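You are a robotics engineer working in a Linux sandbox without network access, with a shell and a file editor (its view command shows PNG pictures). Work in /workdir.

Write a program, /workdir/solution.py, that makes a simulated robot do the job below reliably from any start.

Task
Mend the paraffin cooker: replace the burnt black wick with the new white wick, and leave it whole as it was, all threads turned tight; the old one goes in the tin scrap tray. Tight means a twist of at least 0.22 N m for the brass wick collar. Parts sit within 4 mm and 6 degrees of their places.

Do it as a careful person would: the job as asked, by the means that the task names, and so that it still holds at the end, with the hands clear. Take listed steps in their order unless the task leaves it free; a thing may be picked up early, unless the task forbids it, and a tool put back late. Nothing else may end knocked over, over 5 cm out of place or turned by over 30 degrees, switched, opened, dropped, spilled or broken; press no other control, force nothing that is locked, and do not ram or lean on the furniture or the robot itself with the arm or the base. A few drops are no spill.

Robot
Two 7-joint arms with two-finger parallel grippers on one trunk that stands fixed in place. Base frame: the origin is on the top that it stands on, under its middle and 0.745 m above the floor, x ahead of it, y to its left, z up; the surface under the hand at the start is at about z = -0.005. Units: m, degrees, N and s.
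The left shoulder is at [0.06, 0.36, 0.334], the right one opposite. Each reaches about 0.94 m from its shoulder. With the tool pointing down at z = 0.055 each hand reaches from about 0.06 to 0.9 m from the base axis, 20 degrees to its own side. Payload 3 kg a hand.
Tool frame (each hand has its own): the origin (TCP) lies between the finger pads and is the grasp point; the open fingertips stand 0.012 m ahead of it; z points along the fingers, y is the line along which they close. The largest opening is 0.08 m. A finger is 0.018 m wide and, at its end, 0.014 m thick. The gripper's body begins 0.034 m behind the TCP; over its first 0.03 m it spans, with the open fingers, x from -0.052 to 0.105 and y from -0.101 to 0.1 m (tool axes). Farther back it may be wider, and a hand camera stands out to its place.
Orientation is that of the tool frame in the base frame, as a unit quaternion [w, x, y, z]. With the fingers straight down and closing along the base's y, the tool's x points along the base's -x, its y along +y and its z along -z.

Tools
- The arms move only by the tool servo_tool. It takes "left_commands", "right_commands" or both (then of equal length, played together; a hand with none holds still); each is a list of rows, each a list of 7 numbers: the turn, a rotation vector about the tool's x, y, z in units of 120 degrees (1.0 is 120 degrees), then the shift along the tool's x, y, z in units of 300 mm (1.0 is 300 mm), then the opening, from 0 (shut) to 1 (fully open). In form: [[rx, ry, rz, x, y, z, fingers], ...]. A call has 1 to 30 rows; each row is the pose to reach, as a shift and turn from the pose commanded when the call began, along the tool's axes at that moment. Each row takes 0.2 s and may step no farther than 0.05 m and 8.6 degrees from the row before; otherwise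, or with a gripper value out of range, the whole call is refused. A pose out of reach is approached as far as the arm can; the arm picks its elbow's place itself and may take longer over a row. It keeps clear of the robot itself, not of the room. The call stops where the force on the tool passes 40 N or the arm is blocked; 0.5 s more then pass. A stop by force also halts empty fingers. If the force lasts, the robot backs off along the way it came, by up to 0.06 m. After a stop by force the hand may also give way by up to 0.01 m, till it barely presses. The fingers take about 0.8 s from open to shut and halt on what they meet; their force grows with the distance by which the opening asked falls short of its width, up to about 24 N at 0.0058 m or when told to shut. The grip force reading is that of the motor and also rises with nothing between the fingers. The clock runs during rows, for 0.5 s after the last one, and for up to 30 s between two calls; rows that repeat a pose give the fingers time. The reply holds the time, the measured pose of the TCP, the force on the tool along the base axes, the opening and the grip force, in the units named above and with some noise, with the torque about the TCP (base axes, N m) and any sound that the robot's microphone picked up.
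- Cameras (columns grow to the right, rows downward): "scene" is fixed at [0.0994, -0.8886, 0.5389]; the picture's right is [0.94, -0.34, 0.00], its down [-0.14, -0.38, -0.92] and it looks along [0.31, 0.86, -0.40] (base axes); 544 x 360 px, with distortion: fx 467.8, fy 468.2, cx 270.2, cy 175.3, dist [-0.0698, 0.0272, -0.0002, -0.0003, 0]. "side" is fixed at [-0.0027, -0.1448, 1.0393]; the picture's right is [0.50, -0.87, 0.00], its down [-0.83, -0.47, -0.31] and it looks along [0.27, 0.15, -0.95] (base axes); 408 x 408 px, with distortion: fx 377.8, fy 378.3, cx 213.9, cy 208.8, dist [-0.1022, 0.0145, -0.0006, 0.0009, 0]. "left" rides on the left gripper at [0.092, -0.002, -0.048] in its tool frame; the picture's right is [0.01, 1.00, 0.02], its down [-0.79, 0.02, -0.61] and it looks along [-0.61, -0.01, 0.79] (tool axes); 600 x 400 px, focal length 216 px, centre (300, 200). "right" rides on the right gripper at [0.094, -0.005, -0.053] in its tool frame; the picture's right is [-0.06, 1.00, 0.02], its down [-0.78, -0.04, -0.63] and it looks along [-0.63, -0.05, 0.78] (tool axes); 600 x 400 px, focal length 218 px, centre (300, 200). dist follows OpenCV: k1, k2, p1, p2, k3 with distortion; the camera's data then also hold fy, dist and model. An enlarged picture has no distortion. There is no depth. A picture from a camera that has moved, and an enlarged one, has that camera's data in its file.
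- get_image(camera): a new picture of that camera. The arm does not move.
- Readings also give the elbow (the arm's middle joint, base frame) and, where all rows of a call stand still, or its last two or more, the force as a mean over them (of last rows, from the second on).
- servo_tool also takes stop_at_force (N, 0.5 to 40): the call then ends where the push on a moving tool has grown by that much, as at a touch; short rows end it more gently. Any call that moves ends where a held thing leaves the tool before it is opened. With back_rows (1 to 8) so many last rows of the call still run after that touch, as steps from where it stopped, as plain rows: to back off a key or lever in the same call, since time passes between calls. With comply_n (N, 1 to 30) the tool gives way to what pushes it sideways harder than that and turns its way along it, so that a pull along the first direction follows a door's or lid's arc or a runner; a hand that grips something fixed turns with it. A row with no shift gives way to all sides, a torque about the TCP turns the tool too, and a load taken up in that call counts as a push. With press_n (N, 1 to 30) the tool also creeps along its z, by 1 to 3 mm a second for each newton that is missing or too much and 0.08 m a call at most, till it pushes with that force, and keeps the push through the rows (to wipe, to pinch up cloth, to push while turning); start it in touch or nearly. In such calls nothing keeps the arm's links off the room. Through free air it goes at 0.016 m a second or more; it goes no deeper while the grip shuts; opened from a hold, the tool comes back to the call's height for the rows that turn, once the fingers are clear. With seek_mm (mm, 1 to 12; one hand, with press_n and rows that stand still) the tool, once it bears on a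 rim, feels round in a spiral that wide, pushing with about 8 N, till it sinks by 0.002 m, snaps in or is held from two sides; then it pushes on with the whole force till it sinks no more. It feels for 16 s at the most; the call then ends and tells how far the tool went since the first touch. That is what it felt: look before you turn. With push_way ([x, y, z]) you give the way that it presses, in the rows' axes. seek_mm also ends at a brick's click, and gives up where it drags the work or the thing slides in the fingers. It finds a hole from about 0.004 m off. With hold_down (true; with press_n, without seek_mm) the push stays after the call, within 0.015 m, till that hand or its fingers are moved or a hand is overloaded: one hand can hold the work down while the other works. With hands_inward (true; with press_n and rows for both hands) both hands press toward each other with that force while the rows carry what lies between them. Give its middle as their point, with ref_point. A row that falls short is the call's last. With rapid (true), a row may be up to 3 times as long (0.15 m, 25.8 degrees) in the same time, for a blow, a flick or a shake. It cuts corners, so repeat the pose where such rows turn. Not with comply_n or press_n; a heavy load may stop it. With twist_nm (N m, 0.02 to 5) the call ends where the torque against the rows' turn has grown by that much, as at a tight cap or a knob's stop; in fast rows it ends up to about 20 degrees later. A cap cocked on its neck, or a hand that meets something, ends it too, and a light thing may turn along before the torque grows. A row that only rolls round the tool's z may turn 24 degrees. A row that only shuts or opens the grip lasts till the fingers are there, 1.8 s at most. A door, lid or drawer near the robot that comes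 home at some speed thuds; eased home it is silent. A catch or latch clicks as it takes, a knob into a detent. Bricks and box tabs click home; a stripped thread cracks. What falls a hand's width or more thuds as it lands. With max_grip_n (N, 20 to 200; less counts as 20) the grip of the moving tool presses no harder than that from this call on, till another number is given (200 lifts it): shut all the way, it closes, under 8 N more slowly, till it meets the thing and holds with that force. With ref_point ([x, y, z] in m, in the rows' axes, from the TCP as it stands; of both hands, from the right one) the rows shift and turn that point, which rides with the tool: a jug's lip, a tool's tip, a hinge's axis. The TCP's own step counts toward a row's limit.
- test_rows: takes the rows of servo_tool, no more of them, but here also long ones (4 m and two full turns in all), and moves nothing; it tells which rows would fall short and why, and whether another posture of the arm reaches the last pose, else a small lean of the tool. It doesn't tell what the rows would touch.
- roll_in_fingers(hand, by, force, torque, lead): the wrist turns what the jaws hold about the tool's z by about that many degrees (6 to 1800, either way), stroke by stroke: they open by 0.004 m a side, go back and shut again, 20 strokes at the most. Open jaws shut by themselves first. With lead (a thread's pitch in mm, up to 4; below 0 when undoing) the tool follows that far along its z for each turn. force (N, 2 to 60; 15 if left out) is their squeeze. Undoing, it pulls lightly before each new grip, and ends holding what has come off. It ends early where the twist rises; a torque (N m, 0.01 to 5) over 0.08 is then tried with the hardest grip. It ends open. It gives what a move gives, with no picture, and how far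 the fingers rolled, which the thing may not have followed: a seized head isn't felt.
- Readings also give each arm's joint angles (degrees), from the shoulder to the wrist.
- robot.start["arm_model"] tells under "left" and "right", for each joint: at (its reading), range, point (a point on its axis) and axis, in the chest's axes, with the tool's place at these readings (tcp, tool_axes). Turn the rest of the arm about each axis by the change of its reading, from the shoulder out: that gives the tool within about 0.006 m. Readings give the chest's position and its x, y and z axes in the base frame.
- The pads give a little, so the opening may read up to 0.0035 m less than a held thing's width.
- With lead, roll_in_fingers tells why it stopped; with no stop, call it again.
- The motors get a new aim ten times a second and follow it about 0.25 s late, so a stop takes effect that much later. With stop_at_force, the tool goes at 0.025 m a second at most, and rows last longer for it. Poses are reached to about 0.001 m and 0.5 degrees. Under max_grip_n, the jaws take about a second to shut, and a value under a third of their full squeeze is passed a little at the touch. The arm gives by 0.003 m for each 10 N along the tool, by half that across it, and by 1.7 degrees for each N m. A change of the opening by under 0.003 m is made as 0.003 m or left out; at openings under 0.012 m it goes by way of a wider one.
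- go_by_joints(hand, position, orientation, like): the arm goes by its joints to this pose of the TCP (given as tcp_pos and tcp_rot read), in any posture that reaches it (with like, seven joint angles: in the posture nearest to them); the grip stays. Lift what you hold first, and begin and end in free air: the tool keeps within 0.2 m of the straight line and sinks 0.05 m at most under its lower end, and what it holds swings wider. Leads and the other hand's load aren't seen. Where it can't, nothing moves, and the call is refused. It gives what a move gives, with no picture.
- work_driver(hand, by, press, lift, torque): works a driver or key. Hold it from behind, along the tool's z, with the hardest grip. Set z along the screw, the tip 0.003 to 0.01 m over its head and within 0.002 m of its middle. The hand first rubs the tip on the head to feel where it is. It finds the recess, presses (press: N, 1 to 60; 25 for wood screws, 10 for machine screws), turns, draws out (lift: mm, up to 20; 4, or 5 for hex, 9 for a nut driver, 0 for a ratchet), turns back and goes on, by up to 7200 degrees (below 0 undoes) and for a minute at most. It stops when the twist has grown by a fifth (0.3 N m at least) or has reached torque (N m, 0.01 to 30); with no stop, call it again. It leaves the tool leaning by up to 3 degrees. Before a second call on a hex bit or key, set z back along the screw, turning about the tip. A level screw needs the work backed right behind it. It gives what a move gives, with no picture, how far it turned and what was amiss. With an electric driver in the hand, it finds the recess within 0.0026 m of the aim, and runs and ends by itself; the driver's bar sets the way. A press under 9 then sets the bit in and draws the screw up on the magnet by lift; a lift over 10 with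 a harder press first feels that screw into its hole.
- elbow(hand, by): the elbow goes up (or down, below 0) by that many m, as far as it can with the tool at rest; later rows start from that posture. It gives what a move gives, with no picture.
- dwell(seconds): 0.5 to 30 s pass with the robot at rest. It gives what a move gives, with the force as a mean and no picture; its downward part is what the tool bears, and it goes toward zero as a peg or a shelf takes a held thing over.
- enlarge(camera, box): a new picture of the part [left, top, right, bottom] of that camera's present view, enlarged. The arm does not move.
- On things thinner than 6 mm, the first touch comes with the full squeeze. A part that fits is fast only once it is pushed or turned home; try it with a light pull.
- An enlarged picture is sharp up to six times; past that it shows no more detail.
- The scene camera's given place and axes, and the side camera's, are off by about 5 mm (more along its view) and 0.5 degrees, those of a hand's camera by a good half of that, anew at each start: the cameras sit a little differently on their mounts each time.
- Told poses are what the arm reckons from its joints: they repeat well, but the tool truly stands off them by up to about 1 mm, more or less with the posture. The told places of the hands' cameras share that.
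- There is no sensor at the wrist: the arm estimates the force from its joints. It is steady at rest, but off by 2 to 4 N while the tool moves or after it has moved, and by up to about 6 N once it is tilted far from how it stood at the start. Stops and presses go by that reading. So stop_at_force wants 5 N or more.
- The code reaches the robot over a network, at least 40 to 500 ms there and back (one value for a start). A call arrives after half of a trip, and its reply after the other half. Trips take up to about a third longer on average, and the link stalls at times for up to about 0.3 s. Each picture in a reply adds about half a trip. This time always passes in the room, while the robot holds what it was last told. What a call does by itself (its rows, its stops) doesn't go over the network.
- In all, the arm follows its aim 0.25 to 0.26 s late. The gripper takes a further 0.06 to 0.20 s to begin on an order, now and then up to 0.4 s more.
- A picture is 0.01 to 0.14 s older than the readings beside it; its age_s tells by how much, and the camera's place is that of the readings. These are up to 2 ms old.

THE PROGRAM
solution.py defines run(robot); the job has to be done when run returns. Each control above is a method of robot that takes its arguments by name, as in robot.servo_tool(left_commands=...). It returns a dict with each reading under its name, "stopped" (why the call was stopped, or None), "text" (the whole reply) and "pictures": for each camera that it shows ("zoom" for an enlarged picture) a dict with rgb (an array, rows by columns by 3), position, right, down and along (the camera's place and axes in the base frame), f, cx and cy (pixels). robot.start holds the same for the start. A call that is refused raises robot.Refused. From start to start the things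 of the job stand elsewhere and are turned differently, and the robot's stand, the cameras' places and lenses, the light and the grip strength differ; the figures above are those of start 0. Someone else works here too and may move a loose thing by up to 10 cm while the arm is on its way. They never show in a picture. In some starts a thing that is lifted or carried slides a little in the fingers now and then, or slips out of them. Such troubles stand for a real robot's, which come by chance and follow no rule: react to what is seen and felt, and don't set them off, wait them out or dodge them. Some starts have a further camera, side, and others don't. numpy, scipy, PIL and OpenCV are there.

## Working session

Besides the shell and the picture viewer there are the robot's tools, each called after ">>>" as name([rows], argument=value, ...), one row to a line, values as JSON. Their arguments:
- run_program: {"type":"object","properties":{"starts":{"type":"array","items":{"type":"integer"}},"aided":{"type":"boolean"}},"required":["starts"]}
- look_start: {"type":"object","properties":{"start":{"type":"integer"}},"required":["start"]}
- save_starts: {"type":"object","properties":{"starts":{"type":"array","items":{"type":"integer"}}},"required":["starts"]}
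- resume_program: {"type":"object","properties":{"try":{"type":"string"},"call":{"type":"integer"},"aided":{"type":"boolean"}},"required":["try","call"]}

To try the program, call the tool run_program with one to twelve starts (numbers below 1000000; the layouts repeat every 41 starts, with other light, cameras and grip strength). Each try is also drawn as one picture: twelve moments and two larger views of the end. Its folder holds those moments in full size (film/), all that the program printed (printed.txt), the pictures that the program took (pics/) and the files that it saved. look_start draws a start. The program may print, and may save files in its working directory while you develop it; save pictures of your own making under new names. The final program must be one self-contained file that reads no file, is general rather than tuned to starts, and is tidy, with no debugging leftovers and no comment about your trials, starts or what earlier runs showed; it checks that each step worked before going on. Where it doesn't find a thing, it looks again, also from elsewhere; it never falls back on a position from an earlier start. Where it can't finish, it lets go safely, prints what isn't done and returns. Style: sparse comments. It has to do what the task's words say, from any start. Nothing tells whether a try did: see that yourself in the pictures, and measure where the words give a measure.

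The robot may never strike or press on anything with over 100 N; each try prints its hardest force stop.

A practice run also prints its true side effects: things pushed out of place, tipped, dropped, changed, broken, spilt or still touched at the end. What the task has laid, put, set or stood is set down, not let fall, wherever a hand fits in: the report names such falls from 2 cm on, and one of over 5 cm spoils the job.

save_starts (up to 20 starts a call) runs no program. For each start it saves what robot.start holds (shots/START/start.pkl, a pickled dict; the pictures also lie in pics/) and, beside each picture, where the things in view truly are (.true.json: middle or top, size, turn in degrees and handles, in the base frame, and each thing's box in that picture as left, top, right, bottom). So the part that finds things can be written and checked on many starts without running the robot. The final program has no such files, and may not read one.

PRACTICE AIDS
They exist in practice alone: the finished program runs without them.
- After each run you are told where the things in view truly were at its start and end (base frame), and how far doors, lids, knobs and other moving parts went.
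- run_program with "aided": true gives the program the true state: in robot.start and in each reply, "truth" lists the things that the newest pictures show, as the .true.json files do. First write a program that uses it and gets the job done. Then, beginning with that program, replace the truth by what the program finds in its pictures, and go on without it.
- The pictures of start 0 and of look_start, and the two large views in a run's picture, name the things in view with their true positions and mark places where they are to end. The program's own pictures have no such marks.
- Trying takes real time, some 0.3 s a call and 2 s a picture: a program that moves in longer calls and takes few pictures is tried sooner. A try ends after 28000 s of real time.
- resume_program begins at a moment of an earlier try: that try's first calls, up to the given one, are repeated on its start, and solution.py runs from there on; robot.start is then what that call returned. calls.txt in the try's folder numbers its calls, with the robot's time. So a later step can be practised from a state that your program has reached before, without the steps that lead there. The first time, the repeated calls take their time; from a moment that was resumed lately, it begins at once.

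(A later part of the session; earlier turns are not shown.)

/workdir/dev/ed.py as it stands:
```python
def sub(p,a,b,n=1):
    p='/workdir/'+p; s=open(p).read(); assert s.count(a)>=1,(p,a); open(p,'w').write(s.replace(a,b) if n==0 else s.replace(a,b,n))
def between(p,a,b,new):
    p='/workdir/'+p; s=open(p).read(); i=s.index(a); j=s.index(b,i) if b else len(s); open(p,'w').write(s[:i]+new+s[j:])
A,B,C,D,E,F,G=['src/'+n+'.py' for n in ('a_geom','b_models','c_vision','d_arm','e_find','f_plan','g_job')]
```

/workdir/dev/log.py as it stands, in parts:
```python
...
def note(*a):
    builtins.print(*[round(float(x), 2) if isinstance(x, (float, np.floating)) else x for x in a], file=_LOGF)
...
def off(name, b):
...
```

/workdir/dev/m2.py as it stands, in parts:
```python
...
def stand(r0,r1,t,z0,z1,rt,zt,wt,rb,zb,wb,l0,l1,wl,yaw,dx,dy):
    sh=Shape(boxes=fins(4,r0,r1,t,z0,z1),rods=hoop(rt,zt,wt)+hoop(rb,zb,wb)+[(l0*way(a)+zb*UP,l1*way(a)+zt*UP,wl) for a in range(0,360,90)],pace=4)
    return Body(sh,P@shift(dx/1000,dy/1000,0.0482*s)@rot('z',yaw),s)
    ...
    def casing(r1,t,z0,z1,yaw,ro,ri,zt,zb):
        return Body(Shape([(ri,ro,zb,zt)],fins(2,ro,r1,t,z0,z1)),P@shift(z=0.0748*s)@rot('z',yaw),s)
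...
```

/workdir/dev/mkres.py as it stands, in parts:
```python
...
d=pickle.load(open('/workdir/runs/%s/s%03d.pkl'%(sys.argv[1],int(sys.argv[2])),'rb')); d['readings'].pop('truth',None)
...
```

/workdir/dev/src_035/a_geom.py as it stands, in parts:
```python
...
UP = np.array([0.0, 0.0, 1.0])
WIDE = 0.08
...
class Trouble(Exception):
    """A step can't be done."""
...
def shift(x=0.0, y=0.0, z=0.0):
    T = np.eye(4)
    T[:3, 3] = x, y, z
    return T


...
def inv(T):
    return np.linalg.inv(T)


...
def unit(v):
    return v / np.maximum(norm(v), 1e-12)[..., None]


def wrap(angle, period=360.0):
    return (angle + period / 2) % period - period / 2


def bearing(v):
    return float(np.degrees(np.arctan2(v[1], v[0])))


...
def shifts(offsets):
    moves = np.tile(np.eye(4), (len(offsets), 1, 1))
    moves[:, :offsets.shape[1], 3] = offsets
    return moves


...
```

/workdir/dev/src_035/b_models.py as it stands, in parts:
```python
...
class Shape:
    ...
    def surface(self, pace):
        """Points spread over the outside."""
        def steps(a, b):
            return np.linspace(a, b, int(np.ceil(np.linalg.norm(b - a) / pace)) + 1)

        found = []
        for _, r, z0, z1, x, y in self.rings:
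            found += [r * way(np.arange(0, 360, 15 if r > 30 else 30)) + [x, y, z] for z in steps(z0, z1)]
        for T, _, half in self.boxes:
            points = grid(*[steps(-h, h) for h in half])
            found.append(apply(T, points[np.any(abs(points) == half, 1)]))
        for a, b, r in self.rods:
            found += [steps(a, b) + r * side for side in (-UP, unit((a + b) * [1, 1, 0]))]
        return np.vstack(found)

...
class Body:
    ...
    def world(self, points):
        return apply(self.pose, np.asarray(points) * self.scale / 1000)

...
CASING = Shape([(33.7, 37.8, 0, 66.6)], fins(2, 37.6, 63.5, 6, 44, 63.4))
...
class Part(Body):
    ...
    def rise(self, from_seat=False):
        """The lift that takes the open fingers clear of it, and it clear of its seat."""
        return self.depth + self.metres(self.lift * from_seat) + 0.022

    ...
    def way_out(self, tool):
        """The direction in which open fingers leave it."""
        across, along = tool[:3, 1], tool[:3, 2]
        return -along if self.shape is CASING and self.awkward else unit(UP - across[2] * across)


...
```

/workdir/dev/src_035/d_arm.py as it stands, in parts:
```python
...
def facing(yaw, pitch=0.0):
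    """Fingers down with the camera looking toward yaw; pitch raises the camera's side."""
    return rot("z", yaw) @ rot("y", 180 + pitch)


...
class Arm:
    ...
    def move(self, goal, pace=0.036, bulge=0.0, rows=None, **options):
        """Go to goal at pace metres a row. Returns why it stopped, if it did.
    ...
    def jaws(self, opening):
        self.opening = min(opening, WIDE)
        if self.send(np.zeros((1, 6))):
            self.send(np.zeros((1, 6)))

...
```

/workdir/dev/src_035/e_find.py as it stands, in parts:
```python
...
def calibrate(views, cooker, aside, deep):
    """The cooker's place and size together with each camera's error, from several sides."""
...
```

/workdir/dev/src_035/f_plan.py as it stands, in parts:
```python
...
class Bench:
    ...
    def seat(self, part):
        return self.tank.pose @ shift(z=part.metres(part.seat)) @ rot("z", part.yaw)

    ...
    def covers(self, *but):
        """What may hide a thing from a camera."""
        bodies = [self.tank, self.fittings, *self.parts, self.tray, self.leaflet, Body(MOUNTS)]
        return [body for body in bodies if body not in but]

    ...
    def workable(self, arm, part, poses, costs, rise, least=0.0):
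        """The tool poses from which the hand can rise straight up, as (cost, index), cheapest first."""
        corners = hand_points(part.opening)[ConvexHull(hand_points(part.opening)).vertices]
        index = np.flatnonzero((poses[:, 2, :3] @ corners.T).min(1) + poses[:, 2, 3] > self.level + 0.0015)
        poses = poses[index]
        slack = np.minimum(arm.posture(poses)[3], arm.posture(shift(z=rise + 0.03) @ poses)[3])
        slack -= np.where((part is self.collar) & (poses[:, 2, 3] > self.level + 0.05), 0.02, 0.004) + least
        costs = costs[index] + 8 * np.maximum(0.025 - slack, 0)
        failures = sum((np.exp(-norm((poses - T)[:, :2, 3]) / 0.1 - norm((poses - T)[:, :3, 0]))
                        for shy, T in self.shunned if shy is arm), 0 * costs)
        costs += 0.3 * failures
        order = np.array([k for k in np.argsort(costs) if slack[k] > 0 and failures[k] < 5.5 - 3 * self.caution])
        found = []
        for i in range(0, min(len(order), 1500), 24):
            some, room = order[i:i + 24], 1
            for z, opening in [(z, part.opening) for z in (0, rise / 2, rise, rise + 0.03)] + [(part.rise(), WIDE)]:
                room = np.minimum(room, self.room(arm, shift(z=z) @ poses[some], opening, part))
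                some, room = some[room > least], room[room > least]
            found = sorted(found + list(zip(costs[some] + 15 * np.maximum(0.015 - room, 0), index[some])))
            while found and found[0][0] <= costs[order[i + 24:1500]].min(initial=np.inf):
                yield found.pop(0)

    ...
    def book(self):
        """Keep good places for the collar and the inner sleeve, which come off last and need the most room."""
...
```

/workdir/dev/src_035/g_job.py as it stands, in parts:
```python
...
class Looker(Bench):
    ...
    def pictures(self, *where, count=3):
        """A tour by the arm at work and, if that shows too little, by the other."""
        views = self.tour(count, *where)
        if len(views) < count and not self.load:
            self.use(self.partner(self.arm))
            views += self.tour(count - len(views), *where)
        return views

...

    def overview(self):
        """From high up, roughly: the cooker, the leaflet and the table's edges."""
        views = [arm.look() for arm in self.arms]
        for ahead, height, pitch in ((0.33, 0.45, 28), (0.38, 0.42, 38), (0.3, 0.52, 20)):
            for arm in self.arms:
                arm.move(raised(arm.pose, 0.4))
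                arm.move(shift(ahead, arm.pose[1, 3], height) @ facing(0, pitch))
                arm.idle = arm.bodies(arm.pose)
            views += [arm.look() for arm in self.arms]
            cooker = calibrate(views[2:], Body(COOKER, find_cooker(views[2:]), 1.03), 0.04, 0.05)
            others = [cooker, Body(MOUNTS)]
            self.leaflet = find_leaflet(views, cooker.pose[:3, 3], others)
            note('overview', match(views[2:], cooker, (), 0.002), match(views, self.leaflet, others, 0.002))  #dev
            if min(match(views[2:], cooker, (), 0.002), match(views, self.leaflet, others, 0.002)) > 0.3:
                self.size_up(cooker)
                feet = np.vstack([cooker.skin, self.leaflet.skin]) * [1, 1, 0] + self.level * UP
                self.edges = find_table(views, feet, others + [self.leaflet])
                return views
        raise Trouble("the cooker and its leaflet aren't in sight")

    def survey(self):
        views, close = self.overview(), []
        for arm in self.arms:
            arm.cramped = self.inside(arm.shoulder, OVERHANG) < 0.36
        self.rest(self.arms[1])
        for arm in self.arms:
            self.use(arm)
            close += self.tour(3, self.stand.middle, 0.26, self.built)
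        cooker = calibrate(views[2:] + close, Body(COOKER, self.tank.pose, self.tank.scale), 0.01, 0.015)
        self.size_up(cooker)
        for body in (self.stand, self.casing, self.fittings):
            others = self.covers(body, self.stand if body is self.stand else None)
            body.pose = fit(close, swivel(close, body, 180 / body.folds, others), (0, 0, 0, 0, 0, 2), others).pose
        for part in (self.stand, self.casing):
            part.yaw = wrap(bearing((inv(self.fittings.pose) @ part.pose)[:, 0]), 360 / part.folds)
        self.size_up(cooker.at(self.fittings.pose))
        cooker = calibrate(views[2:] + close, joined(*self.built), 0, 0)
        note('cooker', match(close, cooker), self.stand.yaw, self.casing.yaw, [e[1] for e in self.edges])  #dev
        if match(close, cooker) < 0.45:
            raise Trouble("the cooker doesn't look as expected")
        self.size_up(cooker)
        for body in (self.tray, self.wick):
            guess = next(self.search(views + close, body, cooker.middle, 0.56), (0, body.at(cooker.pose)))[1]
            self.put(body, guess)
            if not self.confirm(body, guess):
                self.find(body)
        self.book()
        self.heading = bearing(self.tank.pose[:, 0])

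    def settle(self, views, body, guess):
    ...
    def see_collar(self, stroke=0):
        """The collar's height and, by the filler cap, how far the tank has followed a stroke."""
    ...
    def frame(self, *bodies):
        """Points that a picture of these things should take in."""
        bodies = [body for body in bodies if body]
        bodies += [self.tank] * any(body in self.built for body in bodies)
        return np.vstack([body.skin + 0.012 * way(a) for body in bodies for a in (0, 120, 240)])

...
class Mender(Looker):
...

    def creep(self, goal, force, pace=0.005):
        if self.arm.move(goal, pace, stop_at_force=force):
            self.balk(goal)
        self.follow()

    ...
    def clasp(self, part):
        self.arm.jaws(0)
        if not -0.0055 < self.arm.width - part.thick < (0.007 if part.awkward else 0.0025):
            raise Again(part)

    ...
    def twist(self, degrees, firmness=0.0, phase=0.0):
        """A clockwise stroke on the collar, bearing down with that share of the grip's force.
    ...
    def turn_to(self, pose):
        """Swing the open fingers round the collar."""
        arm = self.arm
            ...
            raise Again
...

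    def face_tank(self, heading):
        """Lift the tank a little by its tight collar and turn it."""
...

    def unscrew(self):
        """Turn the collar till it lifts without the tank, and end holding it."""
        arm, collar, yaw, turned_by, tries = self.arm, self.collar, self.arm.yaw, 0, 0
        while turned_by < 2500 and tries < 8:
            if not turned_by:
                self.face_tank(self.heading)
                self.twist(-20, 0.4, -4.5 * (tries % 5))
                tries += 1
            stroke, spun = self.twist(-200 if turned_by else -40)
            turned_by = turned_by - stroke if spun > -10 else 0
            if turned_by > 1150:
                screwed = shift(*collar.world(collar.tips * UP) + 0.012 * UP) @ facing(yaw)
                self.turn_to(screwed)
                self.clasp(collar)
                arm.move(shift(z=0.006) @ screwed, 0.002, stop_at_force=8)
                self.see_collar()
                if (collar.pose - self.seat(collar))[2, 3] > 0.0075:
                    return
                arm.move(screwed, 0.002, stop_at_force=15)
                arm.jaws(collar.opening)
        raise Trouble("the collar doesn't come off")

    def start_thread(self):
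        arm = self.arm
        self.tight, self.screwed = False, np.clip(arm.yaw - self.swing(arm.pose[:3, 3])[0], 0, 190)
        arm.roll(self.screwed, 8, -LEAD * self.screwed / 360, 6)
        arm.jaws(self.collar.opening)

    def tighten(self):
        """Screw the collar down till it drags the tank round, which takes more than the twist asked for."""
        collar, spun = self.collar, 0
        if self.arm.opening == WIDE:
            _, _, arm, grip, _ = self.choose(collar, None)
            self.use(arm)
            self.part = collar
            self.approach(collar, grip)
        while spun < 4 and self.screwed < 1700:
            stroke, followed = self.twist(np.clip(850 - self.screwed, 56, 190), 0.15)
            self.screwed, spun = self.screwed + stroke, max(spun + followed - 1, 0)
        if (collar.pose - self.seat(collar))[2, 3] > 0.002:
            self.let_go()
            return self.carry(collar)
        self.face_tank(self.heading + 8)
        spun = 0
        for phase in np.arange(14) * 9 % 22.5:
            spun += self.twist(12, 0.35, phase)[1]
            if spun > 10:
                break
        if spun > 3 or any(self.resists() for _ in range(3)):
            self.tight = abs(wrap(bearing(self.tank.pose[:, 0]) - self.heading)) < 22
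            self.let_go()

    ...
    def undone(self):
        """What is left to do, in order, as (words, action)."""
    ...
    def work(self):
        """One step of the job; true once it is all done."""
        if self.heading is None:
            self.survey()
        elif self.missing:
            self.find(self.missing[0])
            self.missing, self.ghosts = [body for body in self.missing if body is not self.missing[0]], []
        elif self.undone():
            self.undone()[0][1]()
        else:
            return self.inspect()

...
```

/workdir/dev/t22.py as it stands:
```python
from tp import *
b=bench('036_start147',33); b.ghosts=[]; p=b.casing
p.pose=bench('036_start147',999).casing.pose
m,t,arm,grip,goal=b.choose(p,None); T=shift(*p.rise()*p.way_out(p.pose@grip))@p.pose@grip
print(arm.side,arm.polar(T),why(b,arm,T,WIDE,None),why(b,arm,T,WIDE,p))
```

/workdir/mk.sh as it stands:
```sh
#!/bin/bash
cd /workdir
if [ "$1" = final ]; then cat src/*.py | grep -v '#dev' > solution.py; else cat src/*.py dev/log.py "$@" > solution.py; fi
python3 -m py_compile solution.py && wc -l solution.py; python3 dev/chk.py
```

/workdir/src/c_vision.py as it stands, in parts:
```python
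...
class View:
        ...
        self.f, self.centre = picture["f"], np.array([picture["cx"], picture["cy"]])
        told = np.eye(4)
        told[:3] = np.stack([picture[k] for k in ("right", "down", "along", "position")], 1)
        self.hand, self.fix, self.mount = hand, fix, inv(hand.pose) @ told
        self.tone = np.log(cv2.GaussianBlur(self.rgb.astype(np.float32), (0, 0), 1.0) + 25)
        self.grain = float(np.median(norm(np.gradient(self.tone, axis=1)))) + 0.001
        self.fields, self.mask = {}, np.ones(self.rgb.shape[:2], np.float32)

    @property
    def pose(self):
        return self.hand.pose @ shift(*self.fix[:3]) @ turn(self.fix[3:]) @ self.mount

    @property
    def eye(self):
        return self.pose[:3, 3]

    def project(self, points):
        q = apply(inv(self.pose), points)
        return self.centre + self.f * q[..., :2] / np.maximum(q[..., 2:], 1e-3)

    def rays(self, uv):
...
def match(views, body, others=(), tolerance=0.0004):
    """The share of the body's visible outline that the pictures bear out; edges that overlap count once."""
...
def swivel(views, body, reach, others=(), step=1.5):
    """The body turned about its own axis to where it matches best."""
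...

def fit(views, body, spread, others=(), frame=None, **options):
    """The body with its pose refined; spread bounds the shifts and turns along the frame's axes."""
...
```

```bash
cd /workdir; grep -o 'passed its limit at [0-9]* N' runs/02[5-9]_*/log.txt runs/03*/log.txt | sed 's/runs\///; s/\/log.txt:passed its limit at//' | tr '\n' ';'; echo; grep -l 'hardest press' runs/03[2-6]*/log.txt; cd dev; cat > e14.py <<'E'
from ed import *
sub(B,'''        across, along = tool[:3, 1], tool[:3, 2]
        return -along if self.shape is CASING and self.awkward else unit(UP - across[2] * across)''','''        across, along = tool[..., :3, 1], tool[..., :3, 2]
        return -along if self.shape is CASING and self.awkward else unit(UP - across[..., 2:] * across)''')
sub(F,'''            for z, opening in [(z, part.opening) for z in (0, rise / 2, rise, rise + 0.03)] + [(part.rise(), WIDE)]:
                room = np.minimum(room, self.room(arm, shift(z=z) @ poses[some], opening, part))
''','''            for stage, opening in stages:
                room = np.minimum(room, self.room(arm, stage[some], opening, part))
''')
sub(F,'''        found = []
        for i in range(0, min(len(order), 1500), 24):''','''        found, stages = [], [(shift(z=z) @ poses, part.opening) for z in (0, rise / 2, rise, rise + 0.03)]
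        stages.append((shifts(part.rise() * part.way_out(poses)) @ poses, WIDE))
        for i in range(0, min(len(order), 1500), 24):''')
between(G,'''        for body in (self.stand, self.casing, self.fittings):''','''        cooker = calibrate(views[2:] + close, joined''','''        for part, others in ((self.stand, self.covers(self.stand)), (self.casing, self.covers(self.casing))):
            part.pose = fit(close, swivel(close, part, 180 / part.folds, others), (0, 0, 0, 0, 0, 2), others).pose
            part.yaw = bearing((inv(self.tank.pose) @ part.pose)[:, 0])
        self.orient(close)
''')
sub(G,'''    def overview(self):''','''    def orient(self, views):
        """Set the tank's axes by its filler cap; the seats stay turned as they are."""
        others = self.covers(self.fittings)
        found = fit(views, swivel(views, self.fittings, 180, others), (0, 0, 0, 0, 0, 2), others) if views else None
        if found and match(views, found, others, 0.001) > match(views, self.fittings, others, 0.001):
            for part in (self.stand, self.casing):
                part.yaw = wrap(bearing((inv(found.pose) @ self.seat(part))[:, 0]), 360 / part.folds)
            self.tank.pose = self.fittings.pose = found.pose
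        note('orient', match(views, self.fittings, others, 0.001), self.stand.yaw, self.casing.yaw, off('tank', self.tank))  #dev

    def overview(self):''')
sub(G,'''        self.book()
        self.heading = bearing(self.tank.pose[:, 0])
''','''        self.book()
''')
sub(G,'''        if self.heading is None:
            self.survey()
''','''        if not self.booked:
            self.survey()
''')
sub(G,'''        elif self.undone():
            self.undone()[0][1]()''','''        elif self.heading is None and self.parts[4].away:
            self.orient(self.pictures(self.tank.middle, 0.24, self.built, self.frame(self.tank), count=2))
            self.heading = bearing(self.tank.pose[:, 0])
        elif self.undone():
            self.undone()[0][1]()''')
between(G,'''    def unscrew(self):''','''    def start_thread''','''    def unscrew(self):
        """Turn the collar till it comes free, and end holding it."""
        self.see_collar()
        yaw, turned_by, tries = self.arm.yaw, 1200 * (self.collar_rise > 0.004), 0
        while turned_by < 1150 or not self.comes_free(yaw):
            if turned_by > 2500 or tries > 8:
                raise Trouble("the collar doesn't come off")
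            if not turned_by:
                self.face_tank(self.heading)
                self.twist(-20, 0.4, -4.5 * (tries % 5))
                tries += 1
            stroke, spun = self.twist(-200 if turned_by else -40)
            turned_by = turned_by - stroke if spun > -10 else 0

    def comes_free(self, yaw):
        """Lift the collar a little and see whether the tank stays behind."""
        arm, collar = self.arm, self.collar
        low = shift(*collar.world(collar.tips * UP) + 0.012 * UP) @ facing(yaw)
        self.turn_to(low)
        self.clasp(collar)
        arm.move(shift(z=0.006) @ low, 0.002, stop_at_force=8)
        self.see_collar()
        if self.collar_rise > 0.0075:
            return True
        arm.move(low, 0.002, stop_at_force=15)
        arm.jaws(collar.opening)
        return False

''')
sub(G,'''        if (collar.pose - self.seat(collar))[2, 3] > 0.002:''','''        if self.collar_rise > 0.002:''')
sub(G,'''    def creep(self, goal, force, pace=0.005):''','''    @property
    def collar_rise(self):
        return (self.collar.pose - self.seat(self.collar))[2, 3]

    def creep(self, goal, force, pace=0.005):''')
E
python3 e14.py; cat mkres.py; grep -n -E ' 6(5[0-9]|[6-9][0-9])\.' ../runs/036_start152/calls.txt | tr '\n' ';' | sed 's/[0-9]*://g'; grep -A14 'Again collar' ../runs/036_start152/log.txt | head -24 | sed 's/  */ /g' | cut -c1-110
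```

```text
025_start16 40 N;031_start39 43 N;031_start39 44 N;031_start39 53 N;034_start132 45 N;035_start142 45 N;035_start142 44 N;035_start142 49 N;035_start142 45 N;035_start142 42 N;035_start142 48 N;035_start142 46 N;035_start142 54 N;035_start142 45 N;035_start142 50 N;035_start142 42 N;035_start142 47 N;035_start142 42 N;035_start142 54 N;035_start142 45 N;035_start142 49 N;035_start142 49 N;035_start142 53 N;035_start142 45 N;035_start142 56 N;035_start142 45 N;035_start142 59 N;035_start142 44 N;035_start142 41 N;035_start142 43 N;035_start142 54 N;035_start142 49 N;035_start142 50 N;035_start142 41 N;035_start142 55 N;035_start142 51 N;035_start142 55 N;035_start142 48 N;035_start142 42 N;035_start142 45 N;035_start142 49 N;035_start142 45 N;035_start142 55 N;035_start142 46 N;035_start142 60 N;035_start142 48 N;035_start142 51 N;035_start142 48 N;035_start142 43 N;035_start142 44 N;035_start142 57 N;035_start142 45 N;035_start142 43 N;035_start142 43 N;035_start142 53 N;035_start142 46 N;035_start142 49 N;035_start142 45 N;035_start142 44 N;035_start142 42 N;035_start142 48 N;035_start142 42 N;035_start142 54 N;035_start142 46 N;035_start142 45 N;035_start142 42 N;035_start142 49 N;035_start142 45 N;035_start142 58 N;035_start142 46 N;035_start142 41 N;035_start142 42 N;035_start142 52 N;035_start142 46 N;035_start142 58 N;035_start142 47 N;035_start142 45 N;035_start142 43 N;035_start142 56 N;035_start142 42 N;035_start142 44 N;035_start142 40 N;035_start142 54 N;035_start142 42 N;036_start151 40 N;036_start152 40 N;
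runs/034_start134/log.txt
# usage: mkres.py RUN N [missing part index] -> dev/res.py (restores the logged state at a resumed moment)
import sys,pickle,base64
d=pickle.load(open('/workdir/runs/%s/s%03d.pkl'%(sys.argv[1],int(sys.argv[2])),'rb')); d['readings'].pop('truth',None)
open('/workdir/dev/res.py','w').write('''
import base64
SAVED = pickle.loads(base64.b64decode(%r))
def run(robot):
    d = SAVED; readings = dict(d['readings']); readings.update(robot.start)
    b = Mender([Arm(robot, side, readings) for side in ("left", "right")])
    for x in (b.tank, b.fittings): x.pose = d['tank']; x.scale = d['scale']
    for p, (T, seated, yaw) in zip(b.parts, d['parts']): p.pose, p.seated, p.yaw, p.scale = T, seated, yaw, d['scale']
    b.tray.pose, b.tray.scale = d['tray'], d['trayscale']; b.leaflet = Body(LEAFLET, *d['leaflet']); b.edges = d['edges']
    b.arm = [a for a in b.arms if a.side == d['arm']][0]
    for a, f in zip(b.arms, d['fix']): a.fix[:] = f; a.idle = a.bodies(a.pose)
    for p, f in zip(b.parts, d['flags']): p.away, p.awkward = f
    b.__dict__.update(d['more']); b.missing = [b.parts[k] for k in %r]
    for step, most in ((b.work, 90), (b.leave, 4)):
        try: b.persist((lambda: step() or (%s)), most)
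        except Trouble as trouble: print(f"Stopped: {trouble}.")
''' % (base64.b64encode(pickle.dumps(d)).decode(), eval(sys.argv[3]), sys.argv[4] if len(sys.argv)>4 else 'False'))
296 650.4 s servo_tool;297 652.2 s servo_tool;298 652.4 s enlarge;299 655.4 s servo_tool;300 657.0 s servo_tool;301 658.8 s servo_tool;302 659.9 s servo_tool;303 661.8 s servo_tool;304 663.2 s go_by_joints;305 663.4 s get_image;306 666.0 s servo_tool;307 668.5 s servo_tool;308 668.6 s get_image;309 671.3 s servo_tool;310 673.7 s servo_tool;311 673.9 s get_image;312 678.5 s servo_tool;313 680.5 s servo_tool;314 680.6 s enlarge;315 683.1 s servo_tool;316 685.4 s servo_tool;317 685.5 s enlarge;318 688.5 s servo_tool;319 690.8 s servo_tool;320 693.0 s servo_tool;321 693.2 s enlarge;322 699.1 s servo_tool;Again collar Lost [] carry/take/creep/move/play/send 655
 657.0 l n 1 [ 346.6 -136.6 119.1] yaw -114.6 lean 0.0 0.0 F [-2.3 2. -1.7] tz -0.11 w 66.9 0 el 0.03 sl 0.08 
 658.8 l n 6 [ 346.4 -137. 168.7] yaw -114.6 lean -0.1 -0.1 F [-0.7 0.5 -0.4] tz -0.15 w 66.9 0 el 0.02 sl 0.0
 659.9 l n 1 [ 346.6 -137. 168.6] yaw -114.6 lean 0.0 0.0 F [-0.7 0.5 -0.4] tz -0.15 w 79.8 0 el 0.02 sl 0.09 
 661.8 l n 6 [ 334.8 -124.5 219.1] yaw -134.9 lean -0.1 18.0 F [-0.2 -0.4 0.4] tz -0.12 w 79.8 0 el 0.02 sl 0.
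 666.0 l n 9 [ 335.2 -136.9 219.1] yaw -89.8 lean -0.2 17.9 F [-0.9 2.1 0.6] tz -0.24 w 79.8 0 el 0.00 sl 0.13
 668.5 l n 9 [ 333.8 -149.8 218.9] yaw -45.4 lean 0.1 18.1 F [-1.7 1.9 -0.7] tz -0.17 w 79.8 0 el 0.00 sl 0.09
 671.3 l n 9 [ 365.7 -132.8 215.3] yaw 0.1 lean 0.1 26.8 F [-0.4 2.2 -1.1] tz -0.07 w 79.8 0 el 0.01 sl 0.07 
 673.7 l n 9 [ 394.7 -113.1 210.4] yaw 45.1 lean -0.1 35.9 F [-1.7 0.9 -1.2] tz -0.10 w 79.8 0 el 0.01 sl 0.05
 678.5 l n 7 [ 367.7 -132.4 183.5] yaw 22.2 lean 0.3 18.1 F [-0.6 2.2 -0.3] tz -0.23 w 79.8 0 el 0.01 sl 0.05 
 680.5 l n 7 [ 339.3 -150.2 156.9] yaw -0.3 lean -0.2 0.1 F [-1.3 0.5 -0.1] tz -0.16 w 79.8 0 el 0.02 sl 0.05 
 683.1 l n 8 [ 343.2 -169. 151.2] yaw -37.5 lean 0.1 17.9 F [-1. 1.6 -1.2] tz -0.13 w 79.8 0 el 0.00 sl 0.09 
 685.4 l n 8 [ 346.4 -186.2 143.9] yaw -74.8 lean -0.0 36.2 F [-1. 1.2 0.6] tz -0.17 w 79.8 0 el 0.00 sl 0.03 
 688.5 l n 8 [271.3 -50.4 143.8] yaw -109.9 lean -0.3 36.3 F [ 0.4 -0.5 -1. ] tz 0.03 w 79.8 0 el 0.01 sl 0.13
 690.8 l n 8 [256.5 -29.5 144.2] yaw -145.1 lean -0.0 36.1 F [-1.7 -0.9 0.1] tz -0.07 w 79.8 0 el 0.01 sl 0.10
--
Again collar Lost [] carry/take/creep/move/play/send 1399
 1400.9 l n 1 [ 339.7 -139.7 118.4] yaw -83.7 lean 0.2 -0.1 F [-2.4 0.8 -0.1] tz -0.21 w 67.3 0 el 0.02 sl 0.0
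 1402.8 l n 6 [ 340.4 -139.6 168.3] yaw -83.7 lean 0.2 -0.1 F [-3. 1.7 -0.6] tz -0.27 w 67.3 0 el 0.01 sl 0.09
 1404.0 l n 1 [ 340.2 -139.7 168.2] yaw -83.7 lean 0.2 -0.1 F [-3. 1.7 -0.6] tz -0.27 w 80.2 0 el 0.02 sl 0.09
 1405.8 l n 5 [ 322.1 -139.8 218.7] yaw -89.9 lean -0.0 17.7 F [-2.2 0.7 0.3] tz -0.33 w 80.2 0 el 0.01 sl 0.1
 1408.6 l n 9 [282.8 -86. 214.9] yaw -135.0 lean -0.1 27.1 F [-1.8 -0.5 0.7] tz -0.29 w 80.2 0 el 0.00 sl 0.14
 1411.0 l n 9 [ 289.4 -122.2 209.7] yaw -180.1 lean 0.3 35.6 F [-1.7 -1.5 1.1] tz 0.04 w 80.2 0 el 0.00 sl 0.0
 1414.1 l n 9 [280.8 -69.7 210.9] yaw -134.9 lean 0.4 35.8 F [-2.4 0.8 1.3] tz -0.31 w 80.2 0 el 0.01 sl 0.15 
```

```bash
cd /workdir/dev; cat > e15.py <<'E'
from ed import *
sub(G,'''        for part, others in ((self.stand, self.covers(self.stand)), (self.casing, self.covers(self.casing))):
''','''        for part in (self.stand, self.casing):
            others = self.covers(part)
''')
sub('dev/mkres.py',"b.__dict__.update(d['more']);","b.__dict__.update(d['more']); b.booked = {None: UP};")
E
python3 e15.py; python3 mkres.py 036_start152 63 '[]' 'b.collar.away'; cd ..; ./mk.sh dev/res.py
```

```text
2081 solution.py
```

>>> resume_program(try="036_start152", call=321, aided=true)

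```text
start 152: the program ran to its end; ended at 737 s after 23 calls; force stops 0; side effects: none; picture: runs/037_start152/film.png
truly, at the start (base frame, m): green paraffin cooker tank middle [0.346, -0.136, 0.043], turned -100.0 degrees; new white wick middle [0.182, -0.019, 0.013], turned -86.0 degrees; flanged outer sleeve middle [0.346, -0.136, 0.106], turned -100.0 degrees; orange burner casing middle [0.346, -0.136, 0.107], turned -100.0 degrees; flame spreader middle [0.346, -0.136, 0.149], turned -100.0 degrees; black pot stand middle [0.346, -0.136, 0.115], turned -100.0 degrees; brass wick collar middle [0.346, -0.136, 0.06], turned -100.0 degrees; tin scrap tray top [0.163, 0.189, 0.001], turned 36.0 degrees; paraffin cooker leaflet middle [0.583, -0.168, 0.135], turned -95.0 degrees
truly, at the end (base frame, m): green paraffin cooker tank middle [0.346, -0.136, 0.043], turned -99.0 degrees; new white wick middle [0.182, -0.019, 0.013], turned -86.0 degrees; narrow inner sleeve middle [0.495, -0.575, 0.03], turned -164.0 degrees; flanged outer sleeve middle [0.395, -0.325, 0.033], turned -150.0 degrees; orange burner casing middle [0.395, 0.075, 0.031], turned -90.0 degrees; flame spreader middle [0.395, 0.298, 0.01], turned -76.0 degrees; black pot stand middle [0.22, -0.575, 0.064], turned 135.0 degrees; brass wick collar middle [0.57, 0.25, 0.007], turned -41.0 degrees; burnt black wick middle [0.346, -0.137, 0.071], turned -99.0 degrees; tin scrap tray top [0.163, 0.189, 0.001], turned 36.0 degrees
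```

```bash
cd /workdir && ./mk.sh && cd dev && export OMP_NUM_THREADS=1 && python3 t22.py
```

```text
2065 solution.py
right [   0.3681  -54.9016   -0.2591 -176.0002   11.8117   39.8365] CASING[  9 -40  12] 20 slack 23 HANDL0 45 slack 23 HANDL0 45 PADSL0 45
```

>>> run_program(starts=[177,178,179,180,181,182,183,184,185,186,158,159], aided=true)

```text
start 177: the program ran to its end; ended at 1347 s after 730 calls; force stops 0; side effects: none; picture: runs/038_start177/film.png
truly, at the start (base frame, m): green paraffin cooker tank middle [0.336, -0.103, 0.044], turned -84.0 degrees; new white wick middle [0.37, 0.122, 0.013], turned 93.0 degrees; flanged outer sleeve middle [0.336, -0.103, 0.111], turned -84.0 degrees; orange burner casing middle [0.336, -0.103, 0.112], turned -84.0 degrees; flame spreader middle [0.336, -0.103, 0.156], turned -84.0 degrees; black pot stand middle [0.336, -0.103, 0.12], turned -84.0 degrees; brass wick collar middle [0.336, -0.103, 0.062], turned -84.0 degrees; tin scrap tray top [0.156, 0.129, 0.0], turned -104.0 degrees; paraffin cooker leaflet middle [0.619, -0.227, 0.134], turned -77.0 degrees
truly, at the end (base frame, m): green paraffin cooker tank middle [0.331, -0.099, 0.044], turned -96.0 degrees; new white wick middle [0.331, -0.098, 0.074], turned 57.0 degrees; narrow inner sleeve middle [0.331, -0.098, 0.116], turned -98.0 degrees; flanged outer sleeve middle [0.331, -0.098, 0.111], turned -95.0 degrees; orange burner casing middle [0.331, -0.098, 0.112], turned -97.0 degrees; flame spreader middle [0.33, -0.098, 0.156], turned -96.0 degrees; black pot stand middle [0.332, -0.099, 0.12], turned -97.0 degrees; brass wick collar middle [0.331, -0.099, 0.062], turned -75.0 degrees; burnt black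 wick middle [0.157, 0.128, 0.017], turned -119.0 degrees; tin scrap tray top [0.156, 0.129, 0.0], turned -104.0 degrees

start 178: the program ran to its end; ended at 1487 s after 679 calls; force stops 0; side effects: none; picture: runs/038_start178/film.png
truly, at the start (base frame, m): green paraffin cooker tank middle [0.32, -0.198, 0.048], turned -95.0 degrees; new white wick middle [0.124, -0.008, 0.016], turned -105.0 degrees; flanged outer sleeve middle [0.32, -0.198, 0.116], turned -95.0 degrees; orange burner casing middle [0.32, -0.198, 0.117], turned -95.0 degrees; flame spreader middle [0.32, -0.198, 0.163], turned -95.0 degrees; black pot stand middle [0.32, -0.198, 0.126], turned -95.0 degrees; brass wick collar middle [0.32, -0.198, 0.067], turned -95.0 degrees; tin scrap tray top [0.259, 0.128, 0.003], turned 169.0 degrees; paraffin cooker leaflet middle [0.588, -0.16, 0.137], turned -85.0 degrees; tin scrap tray middle [0.259, 0.128, 0.012], turned 169.0 degrees
truly, at the end (base frame, m): green paraffin cooker tank middle [0.314, -0.19, 0.048], turned -98.0 degrees; new white wick middle [0.314, -0.189, 0.078], turned -98.0 degrees; narrow inner sleeve middle [0.314, -0.19, 0.122], turned -99.0 degrees; flanged outer sleeve middle [0.315, -0.19, 0.116], turned -99.0 degrees; orange burner casing middle [0.314, -0.19, 0.117], turned -98.0 degrees; flame spreader middle [0.314, -0.19, 0.163], turned -98.0 degrees; black pot stand middle [0.315, -0.19, 0.126], turned -99.0 degrees; brass wick collar middle [0.314, -0.19, 0.067], turned -174.0 degrees; burnt black wick middle [0.259, 0.129, 0.02], turned -26.0 degrees; tin scrap tray top [0.259, 0.128, 0.003], turned 169.0 degrees

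start 179: the program ran to its end; ended at 1332 s after 672 calls; force stops 0; side effects: none; picture: runs/038_start179/film.png
truly, at the start (base frame, m): green paraffin cooker tank middle [0.396, -0.217, 0.04], turned -131.0 degrees; new white wick middle [0.332, -0.001, 0.011], turned -94.0 degrees; flanged outer sleeve middle [0.396, -0.217, 0.101], turned -131.0 degrees; orange burner casing middle [0.396, -0.217, 0.102], turned -131.0 degrees; flame spreader middle [0.396, -0.217, 0.142], turned -131.0 degrees; black pot stand middle [0.396, -0.217, 0.109], turned -131.0 degrees; brass wick collar middle [0.396, -0.217, 0.056], turned -131.0 degrees; tin scrap tray top [0.329, 0.154, 0.0], turned -68.0 degrees; paraffin cooker leaflet middle [0.654, -0.105, 0.123], turned -91.0 degrees
truly, at the end (base frame, m): green paraffin cooker tank middle [0.4, -0.207, 0.04], turned -134.0 degrees; new white wick middle [0.4, -0.207, 0.067], turned -111.0 degrees; narrow inner sleeve middle [0.401, -0.207, 0.106], turned -127.0 degrees; flanged outer sleeve middle [0.4, -0.207, 0.101], turned -134.0 degrees; orange burner casing middle [0.4, -0.207, 0.102], turned -133.0 degrees; flame spreader middle [0.401, -0.206, 0.142], turned -128.0 degrees; black pot stand middle [0.4, -0.207, 0.109], turned -134.0 degrees; brass wick collar middle [0.4, -0.207, 0.056], turned 26.0 degrees; burnt black wick middle [0.332, 0.153, 0.015], turned -98.0 degrees; tin scrap tray top [0.329, 0.154, 0.0], turned -68.0 degrees

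start 180: the program ran to its end; ended at 1597 s after 677 calls; force stops 0; side effects: none; picture: runs/038_start180/film.png
truly, at the start (base frame, m): green paraffin cooker tank middle [0.217, -0.144, 0.041], turned -123.0 degrees; new white wick middle [0.114, 0.162, 0.01], turned -103.0 degrees; flanged outer sleeve middle [0.217, -0.144, 0.107], turned -123.0 degrees; orange burner casing middle [0.217, -0.144, 0.108], turned -123.0 degrees; flame spreader middle [0.217, -0.144, 0.152], turned -123.0 degrees; black pot stand middle [0.217, -0.144, 0.116], turned -123.0 degrees; brass wick collar middle [0.217, -0.144, 0.059], turned -123.0 degrees; tin scrap tray top [0.239, 0.222, -0.003], turned -115.0 degrees; paraffin cooker leaflet middle [0.498, -0.011, 0.137], turned -97.0 degrees
truly, at the end (base frame, m): green paraffin cooker tank middle [0.215, -0.142, 0.041], turned -130.0 degrees; new white wick middle [0.214, -0.142, 0.07], turned -125.0 degrees; flanged outer sleeve middle [0.215, -0.142, 0.107], turned -129.0 degrees; orange burner casing middle [0.214, -0.142, 0.108], turned -130.0 degrees; flame spreader middle [0.214, -0.143, 0.152], turned -127.0 degrees; black pot stand middle [0.215, -0.142, 0.116], turned -130.0 degrees; brass wick collar middle [0.215, -0.142, 0.059], turned -109.0 degrees; burnt black wick middle [0.247, 0.218, 0.013], turned -130.0 degrees; tin scrap tray top [0.239, 0.222, -0.003], turned -115.0 degrees

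start 181: the program ran to its end; ended at 1414 s after 703 calls; force stops 0; side effects: none; picture: runs/038_start181/film.png
truly, at the start (base frame, m): green paraffin cooker tank middle [0.271, -0.194, 0.04], turned -70.0 degrees; new white wick middle [0.186, 0.003, 0.011], turned 82.0 degrees; flanged outer sleeve middle [0.271, -0.194, 0.101], turned -70.0 degrees; orange burner casing middle [0.271, -0.194, 0.102], turned -70.0 degrees; flame spreader middle [0.271, -0.194, 0.143], turned -70.0 degrees; black pot stand middle [0.271, -0.194, 0.11], turned -70.0 degrees; brass wick collar middle [0.271, -0.194, 0.057], turned -70.0 degrees; tin scrap tray top [0.134, 0.098, 0.0], turned -78.0 degrees; paraffin cooker leaflet middle [0.578, -0.101, 0.128], turned -80.0 degrees
truly, at the end (base frame, m): green paraffin cooker tank middle [0.269, -0.192, 0.04], turned -77.0 degrees; new white wick middle [0.269, -0.192, 0.067], turned 81.0 degrees; narrow inner sleeve middle [0.268, -0.192, 0.106], turned -77.0 degrees; flanged outer sleeve middle [0.268, -0.192, 0.101], turned -76.0 degrees; orange burner casing middle [0.268, -0.192, 0.102], turned -77.0 degrees; flame spreader middle [0.268, -0.192, 0.143], turned -78.0 degrees; black pot stand middle [0.268, -0.192, 0.11], turned -77.0 degrees; brass wick collar middle [0.269, -0.192, 0.057], turned 107.0 degrees; burnt black wick middle [0.136, 0.099, 0.015], turned -120.0 degrees; tin scrap tray top [0.134, 0.098, 0.0], turned -78.0 degrees

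start 182: the program ran to its end; ended at 1258 s after 691 calls; force stops 0; side effects: none; picture: runs/038_start182/film.png
truly, at the start (base frame, m): green paraffin cooker tank middle [0.352, -0.123, 0.043], turned -99.0 degrees; new white wick middle [0.339, 0.099, 0.013], turned -29.0 degrees; flanged outer sleeve middle [0.352, -0.123, 0.106], turned -99.0 degrees; orange burner casing middle [0.352, -0.123, 0.107], turned -99.0 degrees; flame spreader middle [0.352, -0.123, 0.149], turned -99.0 degrees; black pot stand middle [0.352, -0.123, 0.114], turned -99.0 degrees; brass wick collar middle [0.352, -0.123, 0.06], turned -99.0 degrees; tin scrap tray top [0.177, 0.126, 0.001], turned 158.0 degrees; paraffin cooker leaflet middle [0.621, -0.012, 0.137], turned -83.0 degrees
truly, at the end (base frame, m): green paraffin cooker tank middle [0.348, -0.123, 0.043], turned -110.0 degrees; new white wick middle [0.348, -0.122, 0.071], turned -64.0 degrees; narrow inner sleeve middle [0.347, -0.123, 0.111], turned -102.0 degrees; flanged outer sleeve middle [0.348, -0.123, 0.106], turned -111.0 degrees; orange burner casing middle [0.347, -0.123, 0.107], turned -109.0 degrees; flame spreader middle [0.347, -0.123, 0.149], turned -110.0 degrees; black pot stand middle [0.346, -0.123, 0.114], turned -110.0 degrees; brass wick collar middle [0.348, -0.123, 0.06], turned -29.0 degrees; burnt black wick middle [0.176, 0.128, 0.017], turned -68.0 degrees; tin scrap tray top [0.177, 0.126, 0.001], turned 158.0 degrees

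start 183: the program ran to its end; ended at 1512 s after 712 calls; force stops 0; side effects: none; picture: runs/038_start183/film.png
truly, at the start (base frame, m): green paraffin cooker tank middle [0.167, -0.146, 0.035], turned -88.0 degrees; new white wick middle [0.223, 0.102, 0.006], turned 125.0 degrees; flanged outer sleeve middle [0.167, -0.146, 0.095], turned -88.0 degrees; orange burner casing middle [0.167, -0.146, 0.096], turned -88.0 degrees; flame spreader middle [0.167, -0.146, 0.136], turned -88.0 degrees; black pot stand middle [0.167, -0.146, 0.103], turned -88.0 degrees; brass wick collar middle [0.167, -0.146, 0.051], turned -88.0 degrees; tin scrap tray top [0.185, 0.262, -0.005], turned -75.0 degrees; paraffin cooker leaflet middle [0.503, -0.239, 0.127], turned -79.0 degrees
truly, at the end (base frame, m): green paraffin cooker tank middle [0.165, -0.136, 0.035], turned -96.0 degrees; new white wick middle [0.165, -0.137, 0.061], turned 165.0 degrees; narrow inner sleeve middle [0.165, -0.136, 0.1], turned -96.0 degrees; flanged outer sleeve middle [0.165, -0.136, 0.095], turned -97.0 degrees; orange burner casing middle [0.165, -0.136, 0.096], turned -97.0 degrees; flame spreader middle [0.165, -0.136, 0.136], turned -96.0 degrees; black pot stand middle [0.165, -0.136, 0.103], turned -97.0 degrees; brass wick collar middle [0.165, -0.136, 0.051], turned 161.0 degrees; burnt black wick middle [0.189, 0.245, 0.01], turned -150.0 degrees; tin scrap tray top [0.185, 0.262, -0.005], turned -75.0 degrees

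start 184: the program ran to its end; ended at 1526 s after 798 calls; force stops 0; side effects: none; picture: runs/038_start184/film.png
truly, at the start (base frame, m): green paraffin cooker tank middle [0.324, -0.193, 0.044], turned -113.0 degrees; new white wick middle [0.397, 0.001, 0.015], turned 59.0 degrees; flanged outer sleeve middle [0.324, -0.193, 0.106], turned -113.0 degrees; orange burner casing middle [0.324, -0.193, 0.106], turned -113.0 degrees; flame spreader middle [0.324, -0.193, 0.147], turned -113.0 degrees; black pot stand middle [0.324, -0.193, 0.114], turned -113.0 degrees; brass wick collar middle [0.324, -0.193, 0.061], turned -113.0 degrees; paraffin cooker leaflet middle [0.583, -0.106, 0.133], turned -93.0 degrees
truly, at the end (base frame, m): green paraffin cooker tank middle [0.322, -0.186, 0.044], turned -126.0 degrees; new white wick middle [0.322, -0.186, 0.071], turned 37.0 degrees; narrow inner sleeve middle [0.322, -0.186, 0.111], turned -126.0 degrees; flanged outer sleeve middle [0.322, -0.187, 0.105], turned -123.0 degrees; orange burner casing middle [0.322, -0.186, 0.106], turned -126.0 degrees; flame spreader middle [0.323, -0.186, 0.147], turned -126.0 degrees; black pot stand middle [0.323, -0.186, 0.114], turned -126.0 degrees; brass wick collar middle [0.322, -0.186, 0.061], turned 39.0 degrees; burnt black wick middle [0.231, 0.193, 0.018], turned -162.0 degrees; tin scrap tray top [0.222, 0.197, 0.003], turned -116.0 degrees

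start 185: the program ran to its end; ended at 1404 s after 708 calls; force stops 0; side effects: none; picture: runs/038_start185/film.png
truly, at the start (base frame, m): green paraffin cooker tank middle [0.184, 0.159, 0.036], turned -10.0 degrees; new white wick middle [0.235, 0.47, 0.007], turned -146.0 degrees; flanged outer sleeve middle [0.184, 0.159, 0.096], turned -10.0 degrees; orange burner casing middle [0.184, 0.159, 0.097], turned -10.0 degrees; flame spreader middle [0.184, 0.159, 0.137], turned -10.0 degrees; black pot stand middle [0.184, 0.159, 0.104], turned -10.0 degrees; brass wick collar middle [0.184, 0.159, 0.052], turned -10.0 degrees; tin scrap tray top [0.16, 0.572, -0.004], turned -119.0 degrees; paraffin cooker leaflet middle [0.532, 0.364, 0.121], turned -80.0 degrees
truly, at the end (base frame, m): green paraffin cooker tank middle [0.184, 0.156, 0.036], turned -13.0 degrees; new white wick middle [0.184, 0.156, 0.062], turned 129.0 degrees; flanged outer sleeve middle [0.183, 0.156, 0.096], turned -12.0 degrees; orange burner casing middle [0.184, 0.156, 0.097], turned -13.0 degrees; flame spreader middle [0.184, 0.155, 0.137], turned -13.0 degrees; black pot stand middle [0.184, 0.156, 0.104], turned -13.0 degrees; brass wick collar middle [0.184, 0.156, 0.052], turned -171.0 degrees; burnt black wick middle [0.16, 0.573, 0.011], turned 130.0 degrees; tin scrap tray top [0.16, 0.572, -0.004], turned -119.0 degrees

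start 186: the program ran to its end; ended at 1376 s after 669 calls; force stops 0; side effects: none; picture: runs/038_start186/film.png
truly, at the start (base frame, m): green paraffin cooker tank middle [0.239, -0.147, 0.04], turned -70.0 degrees; new white wick middle [0.233, 0.123, 0.01], turned 177.0 degrees; flanged outer sleeve middle [0.239, -0.147, 0.101], turned -70.0 degrees; orange burner casing middle [0.239, -0.147, 0.102], turned -70.0 degrees; flame spreader middle [0.239, -0.147, 0.143], turned -70.0 degrees; black pot stand middle [0.239, -0.147, 0.11], turned -70.0 degrees; brass wick collar middle [0.239, -0.147, 0.056], turned -70.0 degrees; tin scrap tray top [0.384, 0.143, -0.001], turned -135.0 degrees; paraffin cooker leaflet middle [0.471, -0.214, 0.138], turned -95.0 degrees
truly, at the end (base frame, m): green paraffin cooker tank middle [0.242, -0.139, 0.04], turned -74.0 degrees; new white wick middle [0.242, -0.14, 0.067], turned 144.0 degrees; narrow inner sleeve middle [0.241, -0.14, 0.106], turned -72.0 degrees; flanged outer sleeve middle [0.242, -0.139, 0.101], turned -74.0 degrees; orange burner casing middle [0.241, -0.14, 0.102], turned -74.0 degrees; flame spreader middle [0.241, -0.14, 0.143], turned -75.0 degrees; black pot stand middle [0.241, -0.14, 0.11], turned -74.0 degrees; brass wick collar middle [0.242, -0.139, 0.056], turned -76.0 degrees; burnt black wick middle [0.386, 0.143, 0.014], turned -16.0 degrees; tin scrap tray top [0.384, 0.143, -0.001], turned -135.0 degrees

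start 158: the program ran to its end; ended at 1466 s after 656 calls; force stops 0; side effects: none; picture: runs/038_start158/film.png
truly, at the start (base frame, m): green paraffin cooker tank middle [0.226, -0.192, 0.035], turned -99.0 degrees; new white wick middle [0.218, -0.025, 0.005], turned 170.0 degrees; flanged outer sleeve middle [0.226, -0.192, 0.096], turned -99.0 degrees; orange burner casing middle [0.226, -0.192, 0.097], turned -99.0 degrees; flame spreader middle [0.226, -0.192, 0.138], turned -99.0 degrees; black pot stand middle [0.226, -0.192, 0.104], turned -99.0 degrees; brass wick collar middle [0.226, -0.192, 0.051], turned -99.0 degrees; tin scrap tray top [0.098, 0.164, -0.006], turned -123.0 degrees; paraffin cooker leaflet middle [0.559, -0.11, 0.127], turned -88.0 degrees
truly, at the end (base frame, m): green paraffin cooker tank middle [0.223, -0.195, 0.035], turned -106.0 degrees; new white wick middle [0.222, -0.195, 0.062], turned -167.0 degrees; narrow inner sleeve middle [0.222, -0.195, 0.101], turned -107.0 degrees; flanged outer sleeve middle [0.222, -0.195, 0.096], turned -106.0 degrees; orange burner casing middle [0.222, -0.196, 0.097], turned -106.0 degrees; flame spreader middle [0.222, -0.195, 0.138], turned -105.0 degrees; black pot stand middle [0.222, -0.195, 0.104], turned -105.0 degrees; brass wick collar middle [0.223, -0.195, 0.051], turned -128.0 degrees; burnt black wick middle [0.097, 0.165, 0.009], turned 169.0 degrees; tin scrap tray top [0.098, 0.164, -0.006], turned -123.0 degrees

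start 159: the program ran to its end; ended at 1438 s after 671 calls; force stops 0; side effects: none; picture: runs/038_start159/film.png
truly, at the start (base frame, m): green paraffin cooker tank middle [0.226, -0.095, 0.036], turned -91.0 degrees; new white wick middle [0.287, 0.25, 0.006], turned 18.0 degrees; flanged outer sleeve middle [0.226, -0.095, 0.101], turned -91.0 degrees; orange burner casing middle [0.226, -0.095, 0.101], turned -91.0 degrees; flame spreader middle [0.226, -0.095, 0.144], turned -91.0 degrees; black pot stand middle [0.226, -0.095, 0.109], turned -91.0 degrees; brass wick collar middle [0.226, -0.095, 0.054], turned -91.0 degrees; paraffin cooker leaflet middle [0.545, -0.103, 0.113], turned -79.0 degrees
truly, at the end (base frame, m): green paraffin cooker tank middle [0.223, -0.092, 0.036], turned -95.0 degrees; new white wick middle [0.223, -0.092, 0.065], turned -33.0 degrees; flanged outer sleeve middle [0.223, -0.092, 0.1], turned -95.0 degrees; orange burner casing middle [0.222, -0.092, 0.101], turned -95.0 degrees; flame spreader middle [0.223, -0.091, 0.144], turned -95.0 degrees; black pot stand middle [0.222, -0.092, 0.109], turned -95.0 degrees; brass wick collar middle [0.223, -0.092, 0.054], turned -82.0 degrees; burnt black wick middle [0.167, 0.244, 0.01], turned -160.0 degrees; tin scrap tray top [0.164, 0.252, -0.006], turned -161.0 degrees
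```

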